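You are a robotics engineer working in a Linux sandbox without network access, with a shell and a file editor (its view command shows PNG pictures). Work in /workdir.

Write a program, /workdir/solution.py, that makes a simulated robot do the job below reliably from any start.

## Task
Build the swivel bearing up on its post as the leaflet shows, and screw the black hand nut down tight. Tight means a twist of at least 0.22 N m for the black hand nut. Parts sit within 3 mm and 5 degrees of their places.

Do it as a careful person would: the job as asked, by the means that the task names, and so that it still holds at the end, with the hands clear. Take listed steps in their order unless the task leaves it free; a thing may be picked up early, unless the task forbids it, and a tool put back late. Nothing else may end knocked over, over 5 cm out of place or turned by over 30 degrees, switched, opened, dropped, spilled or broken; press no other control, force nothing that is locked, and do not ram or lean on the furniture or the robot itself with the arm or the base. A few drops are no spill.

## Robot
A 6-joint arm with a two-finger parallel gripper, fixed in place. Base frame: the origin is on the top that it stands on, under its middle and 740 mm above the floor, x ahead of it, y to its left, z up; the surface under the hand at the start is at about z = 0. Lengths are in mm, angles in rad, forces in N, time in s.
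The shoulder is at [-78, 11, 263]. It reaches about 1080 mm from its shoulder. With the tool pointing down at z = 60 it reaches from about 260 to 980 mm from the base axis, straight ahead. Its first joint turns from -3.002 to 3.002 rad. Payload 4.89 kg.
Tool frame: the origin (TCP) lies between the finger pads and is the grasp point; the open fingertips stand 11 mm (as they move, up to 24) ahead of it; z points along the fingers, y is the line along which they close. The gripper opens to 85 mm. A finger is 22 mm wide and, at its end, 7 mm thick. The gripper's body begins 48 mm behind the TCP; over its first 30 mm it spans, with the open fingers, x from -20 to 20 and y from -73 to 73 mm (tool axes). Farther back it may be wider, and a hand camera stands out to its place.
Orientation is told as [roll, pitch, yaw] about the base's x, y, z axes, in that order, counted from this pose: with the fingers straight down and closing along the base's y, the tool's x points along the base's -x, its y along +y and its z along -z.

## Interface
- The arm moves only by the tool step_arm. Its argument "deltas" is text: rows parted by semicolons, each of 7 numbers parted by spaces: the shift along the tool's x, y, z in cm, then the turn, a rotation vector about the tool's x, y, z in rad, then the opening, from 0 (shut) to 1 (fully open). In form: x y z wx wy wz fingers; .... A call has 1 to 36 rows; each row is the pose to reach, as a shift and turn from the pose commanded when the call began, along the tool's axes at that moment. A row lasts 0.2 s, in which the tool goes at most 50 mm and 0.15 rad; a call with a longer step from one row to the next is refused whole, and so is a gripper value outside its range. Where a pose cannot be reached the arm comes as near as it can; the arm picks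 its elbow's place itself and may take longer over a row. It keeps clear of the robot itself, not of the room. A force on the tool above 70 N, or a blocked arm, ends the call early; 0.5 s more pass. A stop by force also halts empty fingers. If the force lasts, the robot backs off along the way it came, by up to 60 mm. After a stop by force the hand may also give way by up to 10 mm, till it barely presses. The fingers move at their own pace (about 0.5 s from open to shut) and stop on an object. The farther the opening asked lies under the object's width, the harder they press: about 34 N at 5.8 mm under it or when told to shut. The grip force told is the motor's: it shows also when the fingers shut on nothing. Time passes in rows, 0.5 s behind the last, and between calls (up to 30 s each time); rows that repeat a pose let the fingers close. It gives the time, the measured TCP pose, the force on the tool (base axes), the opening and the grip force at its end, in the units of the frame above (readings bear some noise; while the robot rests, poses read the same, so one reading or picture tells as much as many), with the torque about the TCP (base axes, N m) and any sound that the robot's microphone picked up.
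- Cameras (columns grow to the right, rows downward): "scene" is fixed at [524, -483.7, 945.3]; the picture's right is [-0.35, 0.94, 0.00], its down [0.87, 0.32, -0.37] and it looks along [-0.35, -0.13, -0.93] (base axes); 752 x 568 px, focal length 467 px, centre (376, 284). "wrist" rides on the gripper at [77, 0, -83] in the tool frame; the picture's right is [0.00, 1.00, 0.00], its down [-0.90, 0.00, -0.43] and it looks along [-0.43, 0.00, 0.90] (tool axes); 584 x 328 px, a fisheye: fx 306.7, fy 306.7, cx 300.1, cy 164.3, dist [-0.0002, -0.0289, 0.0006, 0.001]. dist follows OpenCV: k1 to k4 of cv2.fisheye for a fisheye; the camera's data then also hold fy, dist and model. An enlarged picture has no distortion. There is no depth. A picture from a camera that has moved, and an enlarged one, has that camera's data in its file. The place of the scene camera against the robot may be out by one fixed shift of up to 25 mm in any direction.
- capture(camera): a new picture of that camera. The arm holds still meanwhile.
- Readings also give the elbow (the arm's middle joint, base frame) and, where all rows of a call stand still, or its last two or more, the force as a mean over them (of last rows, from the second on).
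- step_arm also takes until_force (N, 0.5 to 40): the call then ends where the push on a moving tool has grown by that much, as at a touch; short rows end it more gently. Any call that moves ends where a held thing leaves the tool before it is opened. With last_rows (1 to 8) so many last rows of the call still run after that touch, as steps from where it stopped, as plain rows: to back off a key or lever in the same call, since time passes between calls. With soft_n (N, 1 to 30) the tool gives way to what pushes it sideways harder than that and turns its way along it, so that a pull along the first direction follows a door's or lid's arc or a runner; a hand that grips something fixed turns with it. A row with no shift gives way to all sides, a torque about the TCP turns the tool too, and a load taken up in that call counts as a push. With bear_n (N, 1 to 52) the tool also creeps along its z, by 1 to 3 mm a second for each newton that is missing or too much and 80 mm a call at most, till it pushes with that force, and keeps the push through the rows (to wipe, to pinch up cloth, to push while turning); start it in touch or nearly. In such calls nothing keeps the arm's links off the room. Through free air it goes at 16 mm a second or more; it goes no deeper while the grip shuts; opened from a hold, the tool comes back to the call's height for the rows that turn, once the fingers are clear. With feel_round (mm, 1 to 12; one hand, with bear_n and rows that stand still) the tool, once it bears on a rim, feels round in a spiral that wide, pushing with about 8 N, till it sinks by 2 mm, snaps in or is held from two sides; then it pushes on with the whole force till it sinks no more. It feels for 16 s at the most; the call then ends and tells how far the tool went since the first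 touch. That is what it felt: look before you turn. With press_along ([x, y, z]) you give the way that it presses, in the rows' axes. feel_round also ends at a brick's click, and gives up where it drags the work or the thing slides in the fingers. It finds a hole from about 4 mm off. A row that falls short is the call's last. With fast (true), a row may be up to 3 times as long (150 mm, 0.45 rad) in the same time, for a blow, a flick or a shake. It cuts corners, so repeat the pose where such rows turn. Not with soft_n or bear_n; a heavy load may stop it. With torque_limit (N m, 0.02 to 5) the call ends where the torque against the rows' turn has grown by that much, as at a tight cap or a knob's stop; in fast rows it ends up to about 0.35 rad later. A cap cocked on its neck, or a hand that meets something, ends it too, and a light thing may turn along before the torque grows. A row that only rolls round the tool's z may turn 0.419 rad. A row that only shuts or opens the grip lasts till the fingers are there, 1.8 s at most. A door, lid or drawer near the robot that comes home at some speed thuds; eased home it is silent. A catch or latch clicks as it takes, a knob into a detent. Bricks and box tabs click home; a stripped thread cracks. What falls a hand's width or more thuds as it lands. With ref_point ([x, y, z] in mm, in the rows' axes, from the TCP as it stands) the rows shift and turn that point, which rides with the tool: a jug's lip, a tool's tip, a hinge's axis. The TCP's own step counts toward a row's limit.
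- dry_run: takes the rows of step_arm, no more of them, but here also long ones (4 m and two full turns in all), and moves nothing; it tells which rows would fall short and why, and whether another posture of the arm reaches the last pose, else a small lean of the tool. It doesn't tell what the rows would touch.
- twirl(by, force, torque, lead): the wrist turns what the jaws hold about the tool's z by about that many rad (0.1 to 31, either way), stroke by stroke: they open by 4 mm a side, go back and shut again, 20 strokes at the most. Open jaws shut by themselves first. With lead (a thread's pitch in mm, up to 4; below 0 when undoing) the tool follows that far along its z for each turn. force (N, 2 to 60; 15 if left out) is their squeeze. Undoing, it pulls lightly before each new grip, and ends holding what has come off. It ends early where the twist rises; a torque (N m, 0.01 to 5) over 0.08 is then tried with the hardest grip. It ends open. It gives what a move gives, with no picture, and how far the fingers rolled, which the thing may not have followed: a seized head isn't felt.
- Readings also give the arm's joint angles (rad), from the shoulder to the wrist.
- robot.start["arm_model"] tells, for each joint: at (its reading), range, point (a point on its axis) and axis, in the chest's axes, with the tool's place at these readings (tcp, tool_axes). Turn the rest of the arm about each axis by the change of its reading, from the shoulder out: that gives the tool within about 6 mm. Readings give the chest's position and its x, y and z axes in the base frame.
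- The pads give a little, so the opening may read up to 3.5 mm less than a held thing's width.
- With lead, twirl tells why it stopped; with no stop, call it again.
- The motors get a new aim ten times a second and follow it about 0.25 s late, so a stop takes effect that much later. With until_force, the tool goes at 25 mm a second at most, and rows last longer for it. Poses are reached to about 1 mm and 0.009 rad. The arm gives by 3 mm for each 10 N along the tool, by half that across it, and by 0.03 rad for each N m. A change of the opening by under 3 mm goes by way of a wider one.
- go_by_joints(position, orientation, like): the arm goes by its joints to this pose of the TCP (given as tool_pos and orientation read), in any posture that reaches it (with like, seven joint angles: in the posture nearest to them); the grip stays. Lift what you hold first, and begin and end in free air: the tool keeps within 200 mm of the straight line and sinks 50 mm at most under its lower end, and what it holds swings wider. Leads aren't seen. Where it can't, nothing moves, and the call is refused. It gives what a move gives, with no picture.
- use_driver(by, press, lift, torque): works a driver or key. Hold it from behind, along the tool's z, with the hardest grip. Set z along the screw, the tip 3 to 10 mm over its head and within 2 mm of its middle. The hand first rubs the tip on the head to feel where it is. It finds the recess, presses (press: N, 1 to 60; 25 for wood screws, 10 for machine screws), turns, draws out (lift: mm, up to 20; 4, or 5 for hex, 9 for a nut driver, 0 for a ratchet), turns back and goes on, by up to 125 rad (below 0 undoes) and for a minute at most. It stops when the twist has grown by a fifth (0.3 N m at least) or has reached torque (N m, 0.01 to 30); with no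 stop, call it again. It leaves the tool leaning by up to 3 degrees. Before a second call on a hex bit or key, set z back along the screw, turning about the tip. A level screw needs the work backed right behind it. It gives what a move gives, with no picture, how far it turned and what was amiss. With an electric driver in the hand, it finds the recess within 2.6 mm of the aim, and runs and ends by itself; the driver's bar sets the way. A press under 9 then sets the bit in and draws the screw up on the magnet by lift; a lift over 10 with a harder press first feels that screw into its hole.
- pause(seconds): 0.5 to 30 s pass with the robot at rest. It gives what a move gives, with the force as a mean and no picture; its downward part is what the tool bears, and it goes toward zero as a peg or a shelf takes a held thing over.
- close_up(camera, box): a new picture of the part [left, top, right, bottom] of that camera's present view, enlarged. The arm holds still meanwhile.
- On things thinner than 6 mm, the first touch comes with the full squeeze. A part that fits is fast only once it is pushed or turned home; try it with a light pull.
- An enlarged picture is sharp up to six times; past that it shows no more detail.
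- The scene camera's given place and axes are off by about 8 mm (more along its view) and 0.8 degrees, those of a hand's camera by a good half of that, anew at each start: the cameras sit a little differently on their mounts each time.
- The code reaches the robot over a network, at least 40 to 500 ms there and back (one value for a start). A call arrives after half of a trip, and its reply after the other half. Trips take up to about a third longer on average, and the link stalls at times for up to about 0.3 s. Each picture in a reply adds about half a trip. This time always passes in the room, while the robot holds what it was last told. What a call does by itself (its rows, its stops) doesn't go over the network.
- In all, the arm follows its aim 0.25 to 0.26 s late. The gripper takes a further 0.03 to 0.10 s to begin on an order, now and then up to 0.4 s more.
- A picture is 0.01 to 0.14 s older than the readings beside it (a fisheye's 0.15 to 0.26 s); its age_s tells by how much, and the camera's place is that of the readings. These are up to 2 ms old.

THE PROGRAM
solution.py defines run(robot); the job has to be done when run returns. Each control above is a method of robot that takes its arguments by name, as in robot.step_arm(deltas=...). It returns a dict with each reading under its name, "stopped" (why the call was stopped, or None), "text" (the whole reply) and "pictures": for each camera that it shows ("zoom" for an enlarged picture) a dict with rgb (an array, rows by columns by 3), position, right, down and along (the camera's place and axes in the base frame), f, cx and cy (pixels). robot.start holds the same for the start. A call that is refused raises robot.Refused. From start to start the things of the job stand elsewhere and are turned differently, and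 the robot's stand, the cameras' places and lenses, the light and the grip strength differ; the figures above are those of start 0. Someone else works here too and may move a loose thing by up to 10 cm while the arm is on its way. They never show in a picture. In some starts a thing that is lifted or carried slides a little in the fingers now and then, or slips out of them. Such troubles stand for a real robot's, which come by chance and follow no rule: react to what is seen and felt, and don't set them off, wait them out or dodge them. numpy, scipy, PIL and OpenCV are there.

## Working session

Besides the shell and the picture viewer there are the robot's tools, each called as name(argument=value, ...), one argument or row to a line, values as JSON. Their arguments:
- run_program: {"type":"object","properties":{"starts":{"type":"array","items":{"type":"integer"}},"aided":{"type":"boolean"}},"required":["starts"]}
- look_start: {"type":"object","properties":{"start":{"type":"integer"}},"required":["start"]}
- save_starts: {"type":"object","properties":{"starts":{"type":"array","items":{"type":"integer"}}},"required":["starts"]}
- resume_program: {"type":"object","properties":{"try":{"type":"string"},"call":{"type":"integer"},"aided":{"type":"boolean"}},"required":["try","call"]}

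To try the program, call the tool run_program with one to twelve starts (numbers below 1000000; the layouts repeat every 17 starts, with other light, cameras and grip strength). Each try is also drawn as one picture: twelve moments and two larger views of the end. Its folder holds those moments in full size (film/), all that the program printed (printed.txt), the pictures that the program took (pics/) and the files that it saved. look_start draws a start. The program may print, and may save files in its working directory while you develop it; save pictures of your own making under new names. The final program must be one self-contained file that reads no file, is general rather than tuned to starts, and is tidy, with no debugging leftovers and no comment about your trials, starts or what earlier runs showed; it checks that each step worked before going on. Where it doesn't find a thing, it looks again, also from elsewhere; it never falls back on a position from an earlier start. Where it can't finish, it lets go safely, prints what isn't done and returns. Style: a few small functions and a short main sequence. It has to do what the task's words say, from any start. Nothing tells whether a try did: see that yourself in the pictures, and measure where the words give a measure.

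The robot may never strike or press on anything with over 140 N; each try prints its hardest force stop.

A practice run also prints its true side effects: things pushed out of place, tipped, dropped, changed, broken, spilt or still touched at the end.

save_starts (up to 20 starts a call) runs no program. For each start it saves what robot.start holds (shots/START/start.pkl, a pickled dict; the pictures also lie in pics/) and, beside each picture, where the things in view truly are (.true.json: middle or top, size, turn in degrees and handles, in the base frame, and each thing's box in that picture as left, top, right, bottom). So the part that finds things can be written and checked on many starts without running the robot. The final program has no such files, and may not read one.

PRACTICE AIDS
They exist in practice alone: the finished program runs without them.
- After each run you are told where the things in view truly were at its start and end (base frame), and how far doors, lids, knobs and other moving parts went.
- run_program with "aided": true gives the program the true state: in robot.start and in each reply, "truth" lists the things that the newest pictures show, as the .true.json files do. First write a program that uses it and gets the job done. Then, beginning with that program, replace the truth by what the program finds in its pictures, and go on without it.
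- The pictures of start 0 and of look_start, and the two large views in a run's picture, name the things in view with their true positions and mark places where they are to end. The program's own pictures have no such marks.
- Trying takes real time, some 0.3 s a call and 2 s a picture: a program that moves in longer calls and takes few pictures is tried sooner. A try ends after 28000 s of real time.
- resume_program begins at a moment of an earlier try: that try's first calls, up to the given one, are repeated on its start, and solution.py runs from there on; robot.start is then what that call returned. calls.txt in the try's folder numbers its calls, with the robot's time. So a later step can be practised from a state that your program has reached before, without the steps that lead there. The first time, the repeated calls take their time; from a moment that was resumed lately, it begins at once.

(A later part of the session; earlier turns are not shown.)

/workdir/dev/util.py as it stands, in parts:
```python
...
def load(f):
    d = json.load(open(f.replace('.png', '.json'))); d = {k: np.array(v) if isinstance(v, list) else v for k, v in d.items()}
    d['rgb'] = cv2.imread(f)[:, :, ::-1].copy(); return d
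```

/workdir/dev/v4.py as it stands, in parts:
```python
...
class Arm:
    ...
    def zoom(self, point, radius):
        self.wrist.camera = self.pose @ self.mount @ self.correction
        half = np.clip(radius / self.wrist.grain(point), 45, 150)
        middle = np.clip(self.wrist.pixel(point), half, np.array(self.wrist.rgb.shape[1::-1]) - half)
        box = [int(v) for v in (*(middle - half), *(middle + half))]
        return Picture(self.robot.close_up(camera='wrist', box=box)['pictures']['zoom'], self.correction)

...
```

View /workdir/dev/steps.png

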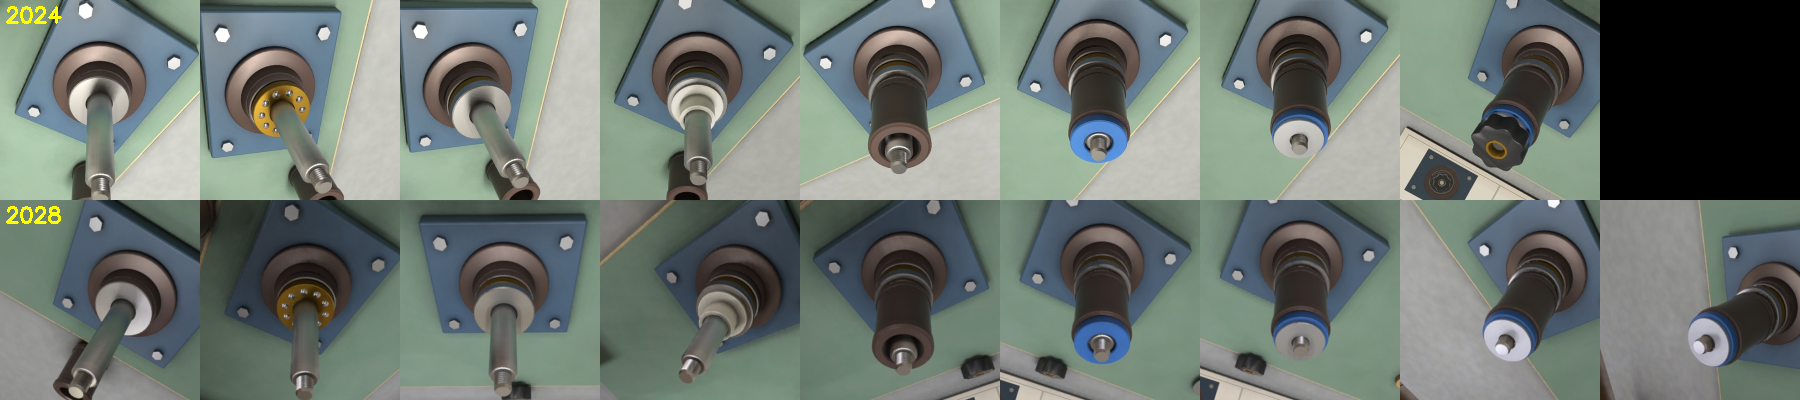

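run_program(
  starts=[2035,2036,2037,2038,2039,2041,2042,2043,2044,2045,2046,2057],
)

```text
start 2035: the program ran to its end; ended at 876 s after 315 calls; force stops 0; side effects: none; picture: runs/058_start2035/film.png
truly, at the start (base frame, mm): steel bearing race middle [782.0, -242.0, 11.0], turned -95.0 degrees; brass ball cage middle [453.0, -307.0, 16.0], turned -8.0 degrees; steel bearing race middle [641.0, -121.0, 15.0], turned 148.0 degrees; white lower bush middle [162.0, -330.0, 18.0], turned -15.0 degrees; brown swivel hub middle [349.0, -362.0, 39.0], turned -162.0 degrees; blue upper bush middle [254.0, -365.0, 23.0], turned 52.0 degrees; wide top washer middle [690.0, -295.0, 22.0], turned 0.0 degrees; black hand nut middle [333.0, -276.0, 19.0], turned -4.0 degrees; swivel leaflet middle [556.0, -515.0, 133.0], turned 177.0 degrees; swivel post middle [470.0, -210.0, 79.0], turned -180.0 degrees; swivel job board middle [470.0, -245.0, 13.0], turned -180.0 degrees
truly, at the end (base frame, mm): steel bearing race middle [470.0, -210.0, 45.0], turned -114.0 degrees; brass ball cage middle [470.0, -210.0, 53.0], turned 20.0 degrees; steel bearing race middle [470.0, -210.0, 62.0], turned 135.0 degrees; white lower bush middle [470.0, -210.0, 76.0], turned 77.0 degrees; brown swivel hub middle [470.0, -210.0, 98.0], turned -139.0 degrees; blue upper bush middle [470.0, -210.0, 122.0], turned 97.0 degrees; wide top washer middle [470.0, -210.0, 135.0], turned -13.0 degrees; black hand nut middle [470.0, -210.0, 145.0], turned 42.0 degrees; swivel post middle [470.0, -210.0, 79.0], turned 180.0 degrees; swivel job board middle [470.0, -245.0, 13.0], turned 180.0 degrees; swivel leaflet middle [556.0, -515.0, 133.0], turned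 177.0 degrees
The steel race slipped from the fingers.
The black hand nut slipped from the fingers.
The black hand nut was not gripped; looking again.
The nut bore a steady twist of 0.42 N m.
The bearing is built and the nut is tight.

start 2036: the program ran to its end; ended at 705 s after 293 calls; force stops 0; side effects: none; picture: runs/058_start2036/film.png
truly, at the start (base frame, mm): steel bearing race middle [741.0, -64.0, 13.0], turned -29.0 degrees; brass ball cage middle [332.0, -323.0, 15.0], turned 178.0 degrees; steel bearing race middle [577.0, 6.0, 4.0], turned 137.0 degrees; white lower bush middle [332.0, -63.0, 19.0], turned 52.0 degrees; brown swivel hub middle [491.0, -36.0, 28.0], turned 156.0 degrees; blue upper bush middle [212.0, -313.0, 23.0], turned 131.0 degrees; wide top washer middle [690.0, -245.0, 22.0], turned 0.0 degrees; black hand nut middle [466.0, -275.0, 19.0], turned -166.0 degrees; swivel leaflet middle [492.0, -477.0, 133.0], turned -178.0 degrees; swivel post middle [470.0, -160.0, 79.0], turned 180.0 degrees; swivel job board middle [470.0, -195.0, 13.0], turned 180.0 degrees
truly, at the end (base frame, mm): steel bearing race middle [470.0, -160.0, 62.0], turned -62.0 degrees; brass ball cage middle [470.0, -160.0, 53.0], turned -154.0 degrees; steel bearing race middle [471.0, -160.0, 45.0], turned 107.0 degrees; white lower bush middle [471.0, -160.0, 76.0], turned 19.0 degrees; brown swivel hub middle [471.0, -160.0, 98.0], turned 139.0 degrees; blue upper bush middle [471.0, -160.0, 122.0], turned 179.0 degrees; wide top washer middle [471.0, -160.0, 135.0], turned -14.0 degrees; black hand nut middle [470.0, -160.0, 145.0], turned 122.0 degrees; swivel post middle [470.0, -160.0, 79.0], turned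 180.0 degrees; swivel job board middle [470.0, -195.0, 13.0], turned 180.0 degrees; swivel leaflet middle [492.0, -477.0, 133.0], turned -178.0 degrees
Setting the black hand nut down for a better grip.
Setting the black hand nut down for a better grip.
The nut bore a steady twist of 0.65 N m.
The bearing is built and the nut is tight.

start 2037: the program ran to its end; ended at 814 s after 301 calls; force stops 0; side effects: none; picture: runs/058_start2037/film.png
truly, at the start (base frame, mm): steel bearing race middle [744.0, -174.0, 15.0], turned -64.0 degrees; brass ball cage middle [307.0, -309.0, 16.0], turned 168.0 degrees; steel bearing race middle [695.0, -269.0, 15.0], turned 64.0 degrees; white lower bush middle [286.0, -161.0, 18.0], turned -16.0 degrees; brown swivel hub middle [422.0, -372.0, 39.0], turned 46.0 degrees; blue upper bush middle [639.0, -414.0, 23.0], turned -87.0 degrees; wide top washer middle [690.0, -345.0, 22.0], turned 0.0 degrees; black hand nut middle [218.0, -389.0, 19.0], turned -117.0 degrees
truly, at the end (base frame, mm): steel bearing race middle [470.0, -260.0, 62.0], turned -91.0 degrees; brass ball cage middle [470.0, -260.0, 53.0], turned -160.0 degrees; steel bearing race middle [470.0, -260.0, 45.0], turned 50.0 degrees; white lower bush middle [470.0, -260.0, 76.0], turned -133.0 degrees; brown swivel hub middle [470.0, -260.0, 98.0], turned 65.0 degrees; blue upper bush middle [469.0, -260.0, 122.0], turned -92.0 degrees; wide top washer middle [469.0, -260.0, 135.0], turned -11.0 degrees; black hand nut middle [470.0, -260.0, 145.0], turned -90.0 degrees; swivel post middle [470.0, -260.0, 79.0], turned 180.0 degrees; swivel job board middle [470.0, -295.0, 13.0], turned -180.0 degrees; swivel leaflet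 middle [444.0, -560.0, 133.0], turned 178.0 degrees
The brass ball cage slipped from the fingers.
The brass ball cage slipped from the fingers.
The black hand nut was not gripped; looking again.
The nut bore a steady twist of 0.39 N m.
The bearing is built and the nut is tight.

start 2038: the program ran to its end; ended at 611 s after 230 calls; force stops 0; side effects: none; picture: runs/058_start2038/film.png
truly, at the start (base frame, mm): steel bearing race middle [756.0, -279.0, 15.0], turned -154.0 degrees; brass ball cage middle [168.0, -304.0, 15.0], turned -84.0 degrees; steel bearing race middle [685.0, -60.0, 12.0], turned 170.0 degrees; white lower bush middle [432.0, -49.0, 10.0], turned 47.0 degrees; brown swivel hub middle [758.0, -197.0, 39.0], turned -54.0 degrees; blue upper bush middle [505.0, -265.0, 23.0], turned 155.0 degrees; wide top washer middle [690.0, -245.0, 22.0], turned 0.0 degrees; black hand nut middle [333.0, -316.0, 19.0], turned 2.0 degrees; swivel post middle [470.0, -160.0, 79.0], turned 180.0 degrees; swivel job board middle [470.0, -195.0, 13.0], turned 180.0 degrees
truly, at the end (base frame, mm): steel bearing race middle [470.0, -160.0, 45.0], turned -168.0 degrees; brass ball cage middle [470.0, -160.0, 53.0], turned -2.0 degrees; steel bearing race middle [470.0, -160.0, 62.0], turned 146.0 degrees; white lower bush middle [470.0, -160.0, 76.0], turned 41.0 degrees; brown swivel hub middle [470.0, -160.0, 98.0], turned -65.0 degrees; blue upper bush middle [470.0, -161.0, 122.0], turned 160.0 degrees; wide top washer middle [471.0, -160.0, 135.0], turned -1.0 degrees; black hand nut middle [470.0, -160.0, 145.0], turned 43.0 degrees; swivel post middle [470.0, -160.0, 79.0], turned 180.0 degrees; swivel job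 board middle [470.0, -195.0, 13.0], turned 180.0 degrees; swivel leaflet middle [602.0, -475.0, 133.0], turned 178.0 degrees
The nut bore a steady twist of 0.38 N m.
The bearing is built and the nut is tight.

start 2039: the program ran to its end; ended at 923 s after 308 calls; force stops 0; side effects: none; picture: runs/058_start2039/film.png
truly, at the start (base frame, mm): steel bearing race middle [704.0, -268.0, 15.0], turned -137.0 degrees; brass ball cage middle [432.0, -93.0, 5.0], turned -97.0 degrees; steel bearing race middle [515.0, -370.0, 15.0], turned 83.0 degrees; white lower bush middle [423.0, -407.0, 21.0], turned -1.0 degrees; brown swivel hub middle [820.0, -468.0, 22.0], turned -177.0 degrees; blue upper bush middle [321.0, -361.0, 23.0], turned -111.0 degrees; wide top washer middle [690.0, -345.0, 22.0], turned 0.0 degrees; black hand nut middle [273.0, -295.0, 19.0], turned 106.0 degrees; swivel post middle [470.0, -260.0, 79.0], turned -180.0 degrees; swivel job board middle [470.0, -295.0, 13.0], turned -180.0 degrees
truly, at the end (base frame, mm): steel bearing race middle [470.0, -261.0, 45.0], turned -147.0 degrees; brass ball cage middle [470.0, -261.0, 53.0], turned -116.0 degrees; steel bearing race middle [470.0, -261.0, 62.0], turned 137.0 degrees; white lower bush middle [469.0, -260.0, 76.0], turned 7.0 degrees; brown swivel hub middle [469.0, -261.0, 98.0], turned -129.0 degrees; blue upper bush middle [470.0, -260.0, 122.0], turned -102.0 degrees; wide top washer middle [470.0, -260.0, 135.0], turned -5.0 degrees; black hand nut middle [470.0, -260.0, 145.0], turned 140.0 degrees; swivel post middle [470.0, -260.0, 79.0], turned 180.0 degrees; swivel job board middle [470.0, -295.0, 13.0], turned 180.0 degrees; swivel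 leaflet middle [458.0, -565.0, 133.0], turned 175.0 degrees
The steel race slipped from the fingers.
The steel race slipped from the fingers.
The steel race slipped from the fingers.
The steel race slipped from the fingers.
The nut bore a steady twist of 0.41 N m.
The bearing is built and the nut is tight.

start 2041: the program ran to its end; ended at 719 s after 277 calls; force stops 0; side effects: sw hub on the floor; picture: runs/058_start2041/film.png
truly, at the start (base frame, mm): steel bearing race middle [779.0, -195.0, 12.0], turned 68.0 degrees; brass ball cage middle [362.0, -385.0, 16.0], turned -4.0 degrees; steel bearing race middle [443.0, -380.0, 15.0], turned -119.0 degrees; white lower bush middle [334.0, -316.0, 21.0], turned -115.0 degrees; brown swivel hub middle [584.0, -205.0, 39.0], turned 19.0 degrees; blue upper bush middle [620.0, -349.0, 23.0], turned -142.0 degrees; wide top washer middle [690.0, -345.0, 22.0], turned 0.0 degrees; black hand nut middle [256.0, -406.0, 19.0], turned -120.0 degrees; swivel post middle [470.0, -260.0, 79.0], turned -180.0 degrees
truly, at the end (base frame, mm): steel bearing race middle [470.0, -260.0, 45.0], turned 33.0 degrees; brass ball cage middle [470.0, -260.0, 54.0], turned 14.0 degrees; steel bearing race middle [470.0, -260.0, 62.0], turned -106.0 degrees; white lower bush middle [470.0, -260.0, 76.0], turned -87.0 degrees; blue upper bush middle [620.0, -349.0, 23.0], turned -142.0 degrees; wide top washer middle [690.0, -345.0, 22.0], turned 0.0 degrees; black hand nut middle [256.0, -406.0, 19.0], turned -120.0 degrees; swivel leaflet middle [552.0, -550.0, 133.0], turned -180.0 degrees; swivel post middle [470.0, -260.0, 79.0], turned -180.0 degrees; swivel job board middle [470.0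, -295.0, 13.0], turned -180.0 degrees
The steel race slipped from the fingers.
The brown hub slipped from the fingers.
The brown hub slipped from the fingers.
Stopped: the brown hub was not found. Not done: brown hub, blue upper bush, washer, black hand nut

start 2042: the program ran to its end; ended at 689 s after 253 calls; force stops 0; side effects: none; picture: runs/058_start2042/film.png
truly, at the start (base frame, mm): steel bearing race middle [429.0, -237.0, 15.0], turned 57.0 degrees; brass ball cage middle [230.0, -246.0, 16.0], turned -82.0 degrees; steel bearing race middle [739.0, -273.0, 14.0], turned 12.0 degrees; white lower bush middle [312.0, -216.0, 21.0], turned 19.0 degrees; brown swivel hub middle [652.0, 12.0, 28.0], turned 72.0 degrees; blue upper bush middle [545.0, -200.0, 23.0], turned -177.0 degrees; wide top washer middle [690.0, -195.0, 22.0], turned 0.0 degrees; black hand nut middle [364.0, -6.0, 14.0], turned -140.0 degrees; swivel post middle [470.0, -110.0, 79.0], turned -180.0 degrees; swivel job board middle [470.0, -145.0, 13.0], turned -180.0 degrees
truly, at the end (base frame, mm): steel bearing race middle [470.0, -110.0, 45.0], turned 74.0 degrees; brass ball cage middle [470.0, -110.0, 53.0], turned -38.0 degrees; steel bearing race middle [470.0, -110.0, 62.0], turned 28.0 degrees; white lower bush middle [470.0, -110.0, 76.0], turned 46.0 degrees; brown swivel hub middle [470.0, -110.0, 98.0], turned 46.0 degrees; blue upper bush middle [470.0, -110.0, 122.0], turned -176.0 degrees; wide top washer middle [470.0, -110.0, 135.0], turned -4.0 degrees; black hand nut middle [470.0, -110.0, 145.0], turned -139.0 degrees; swivel post middle [470.0, -110.0, 79.0], turned 180.0 degrees; swivel job board middle [470.0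, -145.0, 13.0], turned 180.0 degrees; swivel leaflet middle [438.0, -423.0, 133.0], turned 179.0 degrees
Setting the washer down for a better grip.
The nut bore a steady twist of 0.37 N m.
The bearing is built and the nut is tight.

start 2043: the program ran to its end; ended at 724 s after 262 calls; force stops 0; side effects: none; picture: runs/058_start2043/film.png
truly, at the start (base frame, mm): steel bearing race middle [580.0, -146.0, 15.0], turned -9.0 degrees; brass ball cage middle [278.0, -219.0, 16.0], turned -78.0 degrees; steel bearing race middle [583.0, 46.0, 4.0], turned -24.0 degrees; white lower bush middle [186.0, -334.0, 21.0], turned 46.0 degrees; brown swivel hub middle [628.0, -265.0, 39.0], turned 140.0 degrees; blue upper bush middle [341.0, -104.0, 12.0], turned -45.0 degrees; wide top washer middle [690.0, -295.0, 22.0], turned 0.0 degrees; black hand nut middle [444.0, -364.0, 19.0], turned -125.0 degrees; swivel post middle [470.0, -210.0, 79.0], turned -180.0 degrees; swivel job board middle [470.0, -245.0, 13.0], turned -180.0 degrees; swivel leaflet middle [434.0, -514.0, 133.0], turned -179.0 degrees
truly, at the end (base frame, mm): steel bearing race middle [470.0, -210.0, 45.0], turned -34.0 degrees; brass ball cage middle [470.0, -210.0, 53.0], turned -49.0 degrees; steel bearing race middle [470.0, -210.0, 62.0], turned -62.0 degrees; white lower bush middle [470.0, -210.0, 76.0], turned 137.0 degrees; brown swivel hub middle [470.0, -211.0, 98.0], turned 130.0 degrees; blue upper bush middle [470.0, -210.0, 122.0], turned -43.0 degrees; wide top washer middle [470.0, -211.0, 135.0], turned -1.0 degrees; black hand nut middle [470.0, -210.0, 145.0], turned -109.0 degrees; swivel post middle [470.0, -210.0, 79.0], turned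 180.0 degrees; swivel job board middle [470.0, -245.0, 13.0], turned 180.0 degrees; swivel leaflet middle [434.0, -514.0, 133.0], turned -179.0 degrees
The brass ball cage slipped from the fingers.
The white lower bush slipped from the fingers.
The nut bore a steady twist of 0.39 N m.
The bearing is built and the nut is tight.

start 2044: the program ran to its end; ended at 676 s after 237 calls; force stops 0; side effects: none; picture: runs/058_start2044/film.png
truly, at the start (base frame, mm): steel bearing race middle [681.0, -57.0, 11.0], turned -167.0 degrees; brass ball cage middle [209.0, -291.0, 16.0], turned -87.0 degrees; steel bearing race middle [773.0, -132.0, 14.0], turned 138.0 degrees; white lower bush middle [390.0, -53.0, 16.0], turned 136.0 degrees; brown swivel hub middle [820.0, -290.0, 21.0], turned 90.0 degrees; blue upper bush middle [529.0, -285.0, 23.0], turned 99.0 degrees; wide top washer middle [690.0, -245.0, 22.0], turned 0.0 degrees; black hand nut middle [275.0, -202.0, 19.0], turned -10.0 degrees; swivel post middle [470.0, -160.0, 79.0], turned 180.0 degrees; swivel job board middle [470.0, -195.0, 13.0], turned 180.0 degrees
truly, at the end (base frame, mm): steel bearing race middle [470.0, -159.0, 62.0], turned 159.0 degrees; brass ball cage middle [470.0, -160.0, 53.0], turned -32.0 degrees; steel bearing race middle [470.0, -159.0, 45.0], turned 103.0 degrees; white lower bush middle [470.0, -159.0, 76.0], turned 106.0 degrees; brown swivel hub middle [470.0, -159.0, 98.0], turned -30.0 degrees; blue upper bush middle [470.0, -159.0, 122.0], turned 109.0 degrees; wide top washer middle [470.0, -160.0, 135.0], turned -8.0 degrees; black hand nut middle [470.0, -160.0, 145.0], turned 22.0 degrees; swivel post middle [470.0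, -160.0, 79.0], turned 180.0 degrees; swivel job board middle [470.0, -195.0, 13.0], turned 180.0 degrees; swivel leaflet middle [516.0, -472.0, 133.0], turned -178.0 degrees
The nut bore a steady twist of 0.54 N m.
The bearing is built and the nut is tight.

start 2045: the program ran to its end; ended at 779 s after 267 calls; force stops 0; side effects: none; picture: runs/058_start2045/film.png
truly, at the start (base frame, mm): steel bearing race middle [665.0, -172.0, 15.0], turned -75.0 degrees; brass ball cage middle [205.0, -162.0, 16.0], turned 86.0 degrees; steel bearing race middle [494.0, -233.0, 15.0], turned -31.0 degrees; brown swivel hub middle [376.0, -93.0, 33.0], turned -152.0 degrees; blue upper bush middle [93.0, -332.0, 23.0], turned -118.0 degrees; wide top washer middle [590.0, -295.0, 22.0], turned 0.0 degrees; black hand nut middle [384.0, -375.0, 17.0], turned -112.0 degrees; swivel post middle [370.0, -210.0, 79.0], turned -180.0 degrees; swivel job board middle [370.0, -245.0, 13.0], turned -180.0 degrees
truly, at the end (base frame, mm): steel bearing race middle [370.0, -210.0, 45.0], turned -100.0 degrees; brass ball cage middle [370.0, -210.0, 53.0], turned 106.0 degrees; steel bearing race middle [370.0, -210.0, 62.0], turned -37.0 degrees; white lower bush middle [370.0, -210.0, 76.0], turned -159.0 degrees; brown swivel hub middle [369.0, -210.0, 98.0], turned -179.0 degrees; blue upper bush middle [370.0, -210.0, 122.0], turned -63.0 degrees; wide top washer middle [370.0, -210.0, 135.0], turned -7.0 degrees; black hand nut middle [370.0, -210.0, 145.0], turned -47.0 degrees; swivel post middle [370.0, -210.0, 79.0], turned -180.0 degrees; swivel job board middle [370.0, -245.0, 13.0], turned 180.0 degrees; swivel leaflet middle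 [445.0, -524.0, 133.0], turned -179.0 degrees
The steel race slipped from the fingers.
The black hand nut slipped from the fingers.
The nut bore a steady twist of 0.39 N m.
The bearing is built and the nut is tight.

start 2046: the program ran to its end; ended at 612 s after 229 calls; force stops 0; side effects: none; picture: runs/058_start2046/film.png
truly, at the start (base frame, mm): steel bearing race middle [416.0, -396.0, 15.0], turned -66.0 degrees; brass ball cage middle [184.0, -220.0, 16.0], turned -129.0 degrees; steel bearing race middle [599.0, -162.0, 12.0], turned 153.0 degrees; white lower bush middle [191.0, -146.0, 10.0], turned 173.0 degrees; brown swivel hub middle [731.0, -229.0, 21.0], turned -90.0 degrees; blue upper bush middle [294.0, -370.0, 23.0], turned -89.0 degrees; wide top washer middle [590.0, -345.0, 22.0], turned 0.0 degrees; black hand nut middle [185.0, -357.0, 19.0], turned 87.0 degrees
truly, at the end (base frame, mm): steel bearing race middle [370.0, -260.0, 45.0], turned -72.0 degrees; brass ball cage middle [370.0, -260.0, 53.0], turned -108.0 degrees; steel bearing race middle [370.0, -260.0, 62.0], turned 110.0 degrees; white lower bush middle [370.0, -260.0, 76.0], turned -172.0 degrees; brown swivel hub middle [370.0, -260.0, 98.0], turned -90.0 degrees; blue upper bush middle [371.0, -260.0, 122.0], turned -68.0 degrees; wide top washer middle [371.0, -261.0, 135.0], turned -17.0 degrees; black hand nut middle [370.0, -260.0, 145.0], turned 122.0 degrees; swivel post middle [370.0, -260.0, 79.0], turned 180.0 degrees; swivel job board middle [370.0, -295.0, 13.0], turned -180.0 degrees; swivel leaflet middle [347.0, -561.0, 133.0], turned 179.0 degrees
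The nut bore a steady twist of 0.40 N m.
The bearing is built and the nut is tight.

start 2057: the program ran to its end; ended at 674 s after 230 calls; force stops 0; side effects: none; picture: runs/058_start2057/film.png
truly, at the start (base frame, mm): steel bearing race middle [95.0, -598.0, 15.0], turned 144.0 degrees; brass ball cage middle [285.0, -576.0, 16.0], turned 73.0 degrees; steel bearing race middle [389.0, -608.0, 11.0], turned 161.0 degrees; white lower bush middle [-136.0, -436.0, 21.0], turned 5.0 degrees; brown swivel hub middle [186.0, -857.0, 22.0], turned 135.0 degrees; blue upper bush middle [-70.0, -480.0, 23.0], turned -63.0 degrees; wide top washer middle [244.0, -732.0, 22.0], turned -45.0 degrees; black hand nut middle [35.0, -562.0, 19.0], turned 118.0 degrees; swivel leaflet middle [-128.0, -673.0, 133.0], turned 130.0 degrees
truly, at the end (base frame, mm): steel bearing race middle [149.0, -516.0, 45.0], turned 149.0 degrees; brass ball cage middle [149.0, -516.0, 53.0], turned 68.0 degrees; steel bearing race middle [149.0, -516.0, 62.0], turned 130.0 degrees; white lower bush middle [149.0, -516.0, 76.0], turned 36.0 degrees; brown swivel hub middle [149.0, -516.0, 98.0], turned -76.0 degrees; blue upper bush middle [149.0, -516.0, 122.0], turned -35.0 degrees; wide top washer middle [148.0, -516.0, 135.0], turned -48.0 degrees; black hand nut middle [149.0, -516.0, 145.0], turned 136.0 degrees; swivel post middle [149.0, -516.0, 79.0], turned 135.0 degrees; swivel job board middle [124.0, -541.0, 13.0], turned 135.0 degrees; swivel leaflet middle [-128.0, -673.0, 133.0], turned 130.0 degrees
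The nut bore a steady twist of 0.66 N m.
The bearing is built and the nut is tight.
```

View /workdir/runs/058_start2041/film.png

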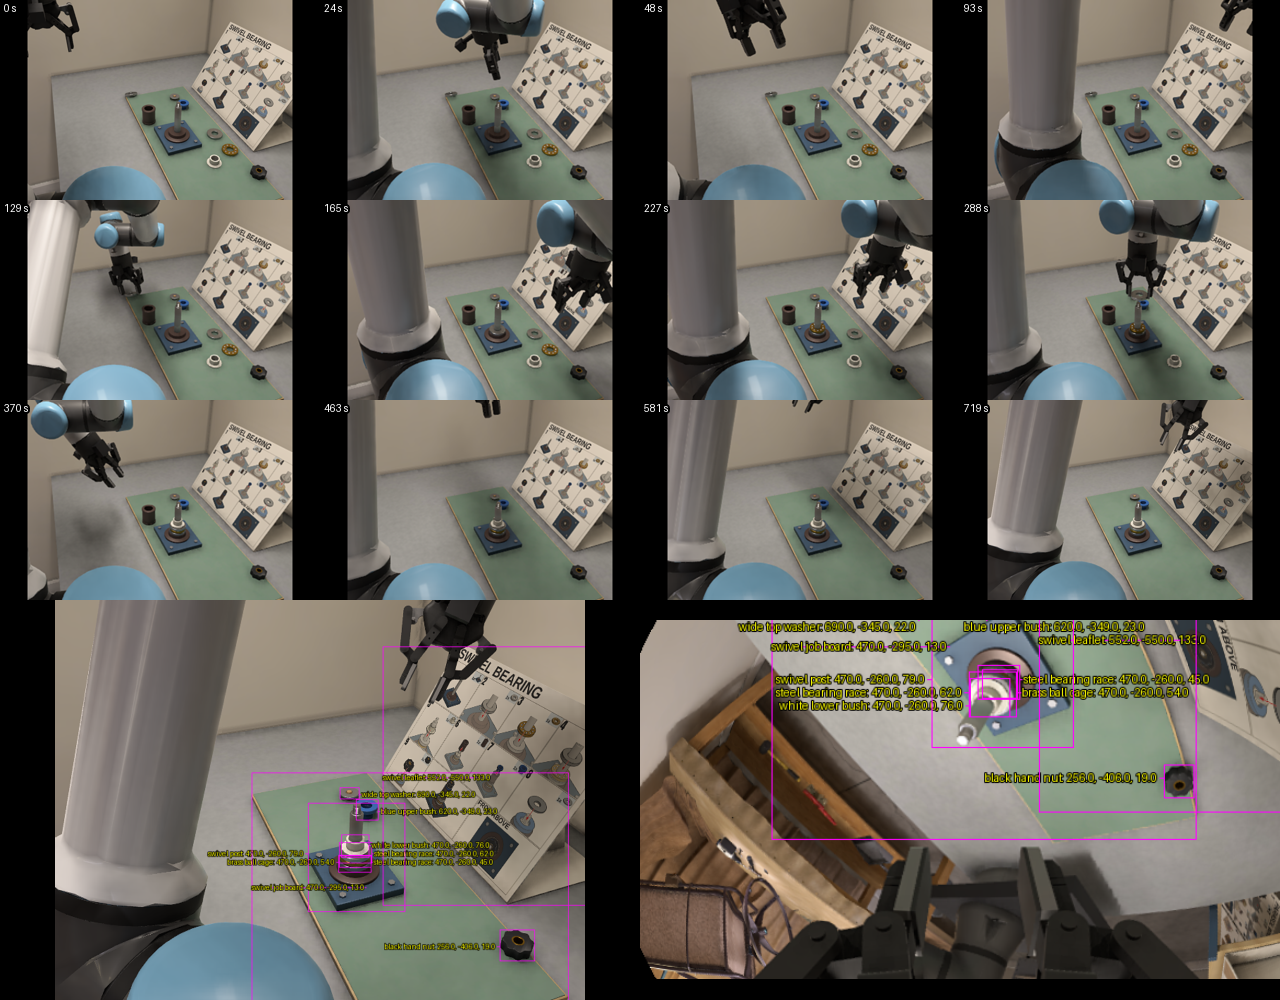

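```bash
cd /workdir/runs && head -3 058_start2041/calls.txt | cut -c1-300; grep -n -i -E "left the tool|thud" 058_start2041/calls.txt | cut -c1-250; echo; wc -l 058_start2041/calls.txt; awk '{print substr($0,1,110)}' 058_start2041/calls.txt | sed -n 140,200p
```

```text
1 1.2 s step_arm
2 1.6 s dry_run
3 6.2 s step_arm

277 058_start2041/calls.txt
140 339.3 s step_arm
141 341.7 s step_arm
142 350.6 s step_arm
143 352.3 s step_arm
144 354.0 s step_arm
145 354.4 s dry_run
146 357.3 s step_arm
147 357.5 s close_up
148 363.9 s dry_run
149 366.8 s step_arm
150 366.9 s close_up
151 370.4 s dry_run
152 373.5 s step_arm
153 373.7 s close_up
154 375.8 s dry_run
155 377.1 s step_arm
156 381.6 s step_arm
157 382.9 s step_arm
158 384.6 s step_arm
159 386.5 s step_arm
160 386.8 s dry_run
161 388.9 s step_arm
162 389.4 s dry_run
163 392.5 s step_arm
164 392.7 s close_up
165 399.3 s dry_run
166 402.2 s step_arm
167 402.4 s close_up
168 405.2 s dry_run
169 410.1 s step_arm
170 410.3 s close_up
171 412.2 s dry_run
172 413.5 s step_arm
173 418.0 s step_arm
174 419.4 s step_arm
175 421.1 s step_arm
176 423.1 s step_arm
177 423.5 s dry_run
178 426.2 s step_arm
179 426.6 s dry_run
180 430.1 s step_arm
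181 430.3 s close_up
182 435.2 s dry_run
183 438.1 s step_arm
184 438.3 s close_up
185 441.8 s dry_run
186 444.3 s step_arm
187 444.5 s close_up
188 447.6 s dry_run
189 450.7 s step_arm
190 450.9 s close_up
191 454.5 s dry_run
192 458.2 s step_arm
193 458.4 s close_up
194 463.3 s dry_run
195 466.8 s step_arm
196 467.0 s close_up
197 469.7 s dry_run
198 474.2 s step_arm
199 474.4 s close_up
200 477.2 s dry_run
```

```bash
cd /workdir && python - <<'E'
import glob, cv2, json, numpy as np
d='runs/058_start2041'
calls=[l.split() for l in open(d+'/calls.txt')]
cu=[c for c in calls if c[-1]=='close_up']
fs=sorted(glob.glob(d+'/pics/*zoom.png'))
print(len(cu),len(fs))
t=[]
for c,f in zip(cu,fs):
    if 150<=int(c[0])<=196:
        j=json.load(open(f[:-3]+'json')); print(c[0],c[1],f[-12:],j['position'],j['along'])
        im=cv2.resize(cv2.imread(f),(330,330),interpolation=cv2.INTER_AREA); cv2.putText(im,c[0]+' '+c[1],(5,22),0,0.7,(0,0,255),2); t.append(im)
t=(t+[0*t[0]]*12)[:12]
cv2.imwrite('dev/s.png',np.vstack([np.hstack(t[i:i+4]) for i in (0,4,8)]))
print(sorted(glob.glob(d+'/pics/*'))[300:340])
E
```

```text
67 67
150 366.9 182_zoom.png [681.7, -27.8, 233.4] [-0.4588, -0.6316, -0.6251]
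153 373.7 186_zoom.png [657.0, -182.5, 213.2] [-0.4131, -0.11, -0.9041]
164 392.7 198_zoom.png [640.1, -32.5, 449.3] [-0.3657, -0.4709, -0.8028]
167 402.4 201_zoom.png [684.0, -61.2, 277.9] [-0.5333, -0.3063, -0.7885]
170 410.3 204_zoom.png [502.2, 27.0, 90.2] [0.3323, -0.8718, -0.3599]
181 430.3 216_zoom.png [417.5, 91.1, 447.6] [0.3052, -0.534, -0.7885]
184 438.3 220_zoom.png [466.8, 110.9, 448.2] [-0.0011, -0.6166, -0.7873]
187 444.5 223_zoom.png [497.9, 209.6, 449.9] [0.229, -0.5545, -0.8001]
190 450.9 226_zoom.png [746.2, 101.9, 446.4] [-0.0827, -0.5964, -0.7984]
193 458.4 229_zoom.png [670.8, -235.5, 448.9] [-0.5335, -0.3029, -0.7897]
196 467.0 233_zoom.png [553.5, 6.8, 449.1] [-0.5968, -0.0801, -0.7983]
[]
```

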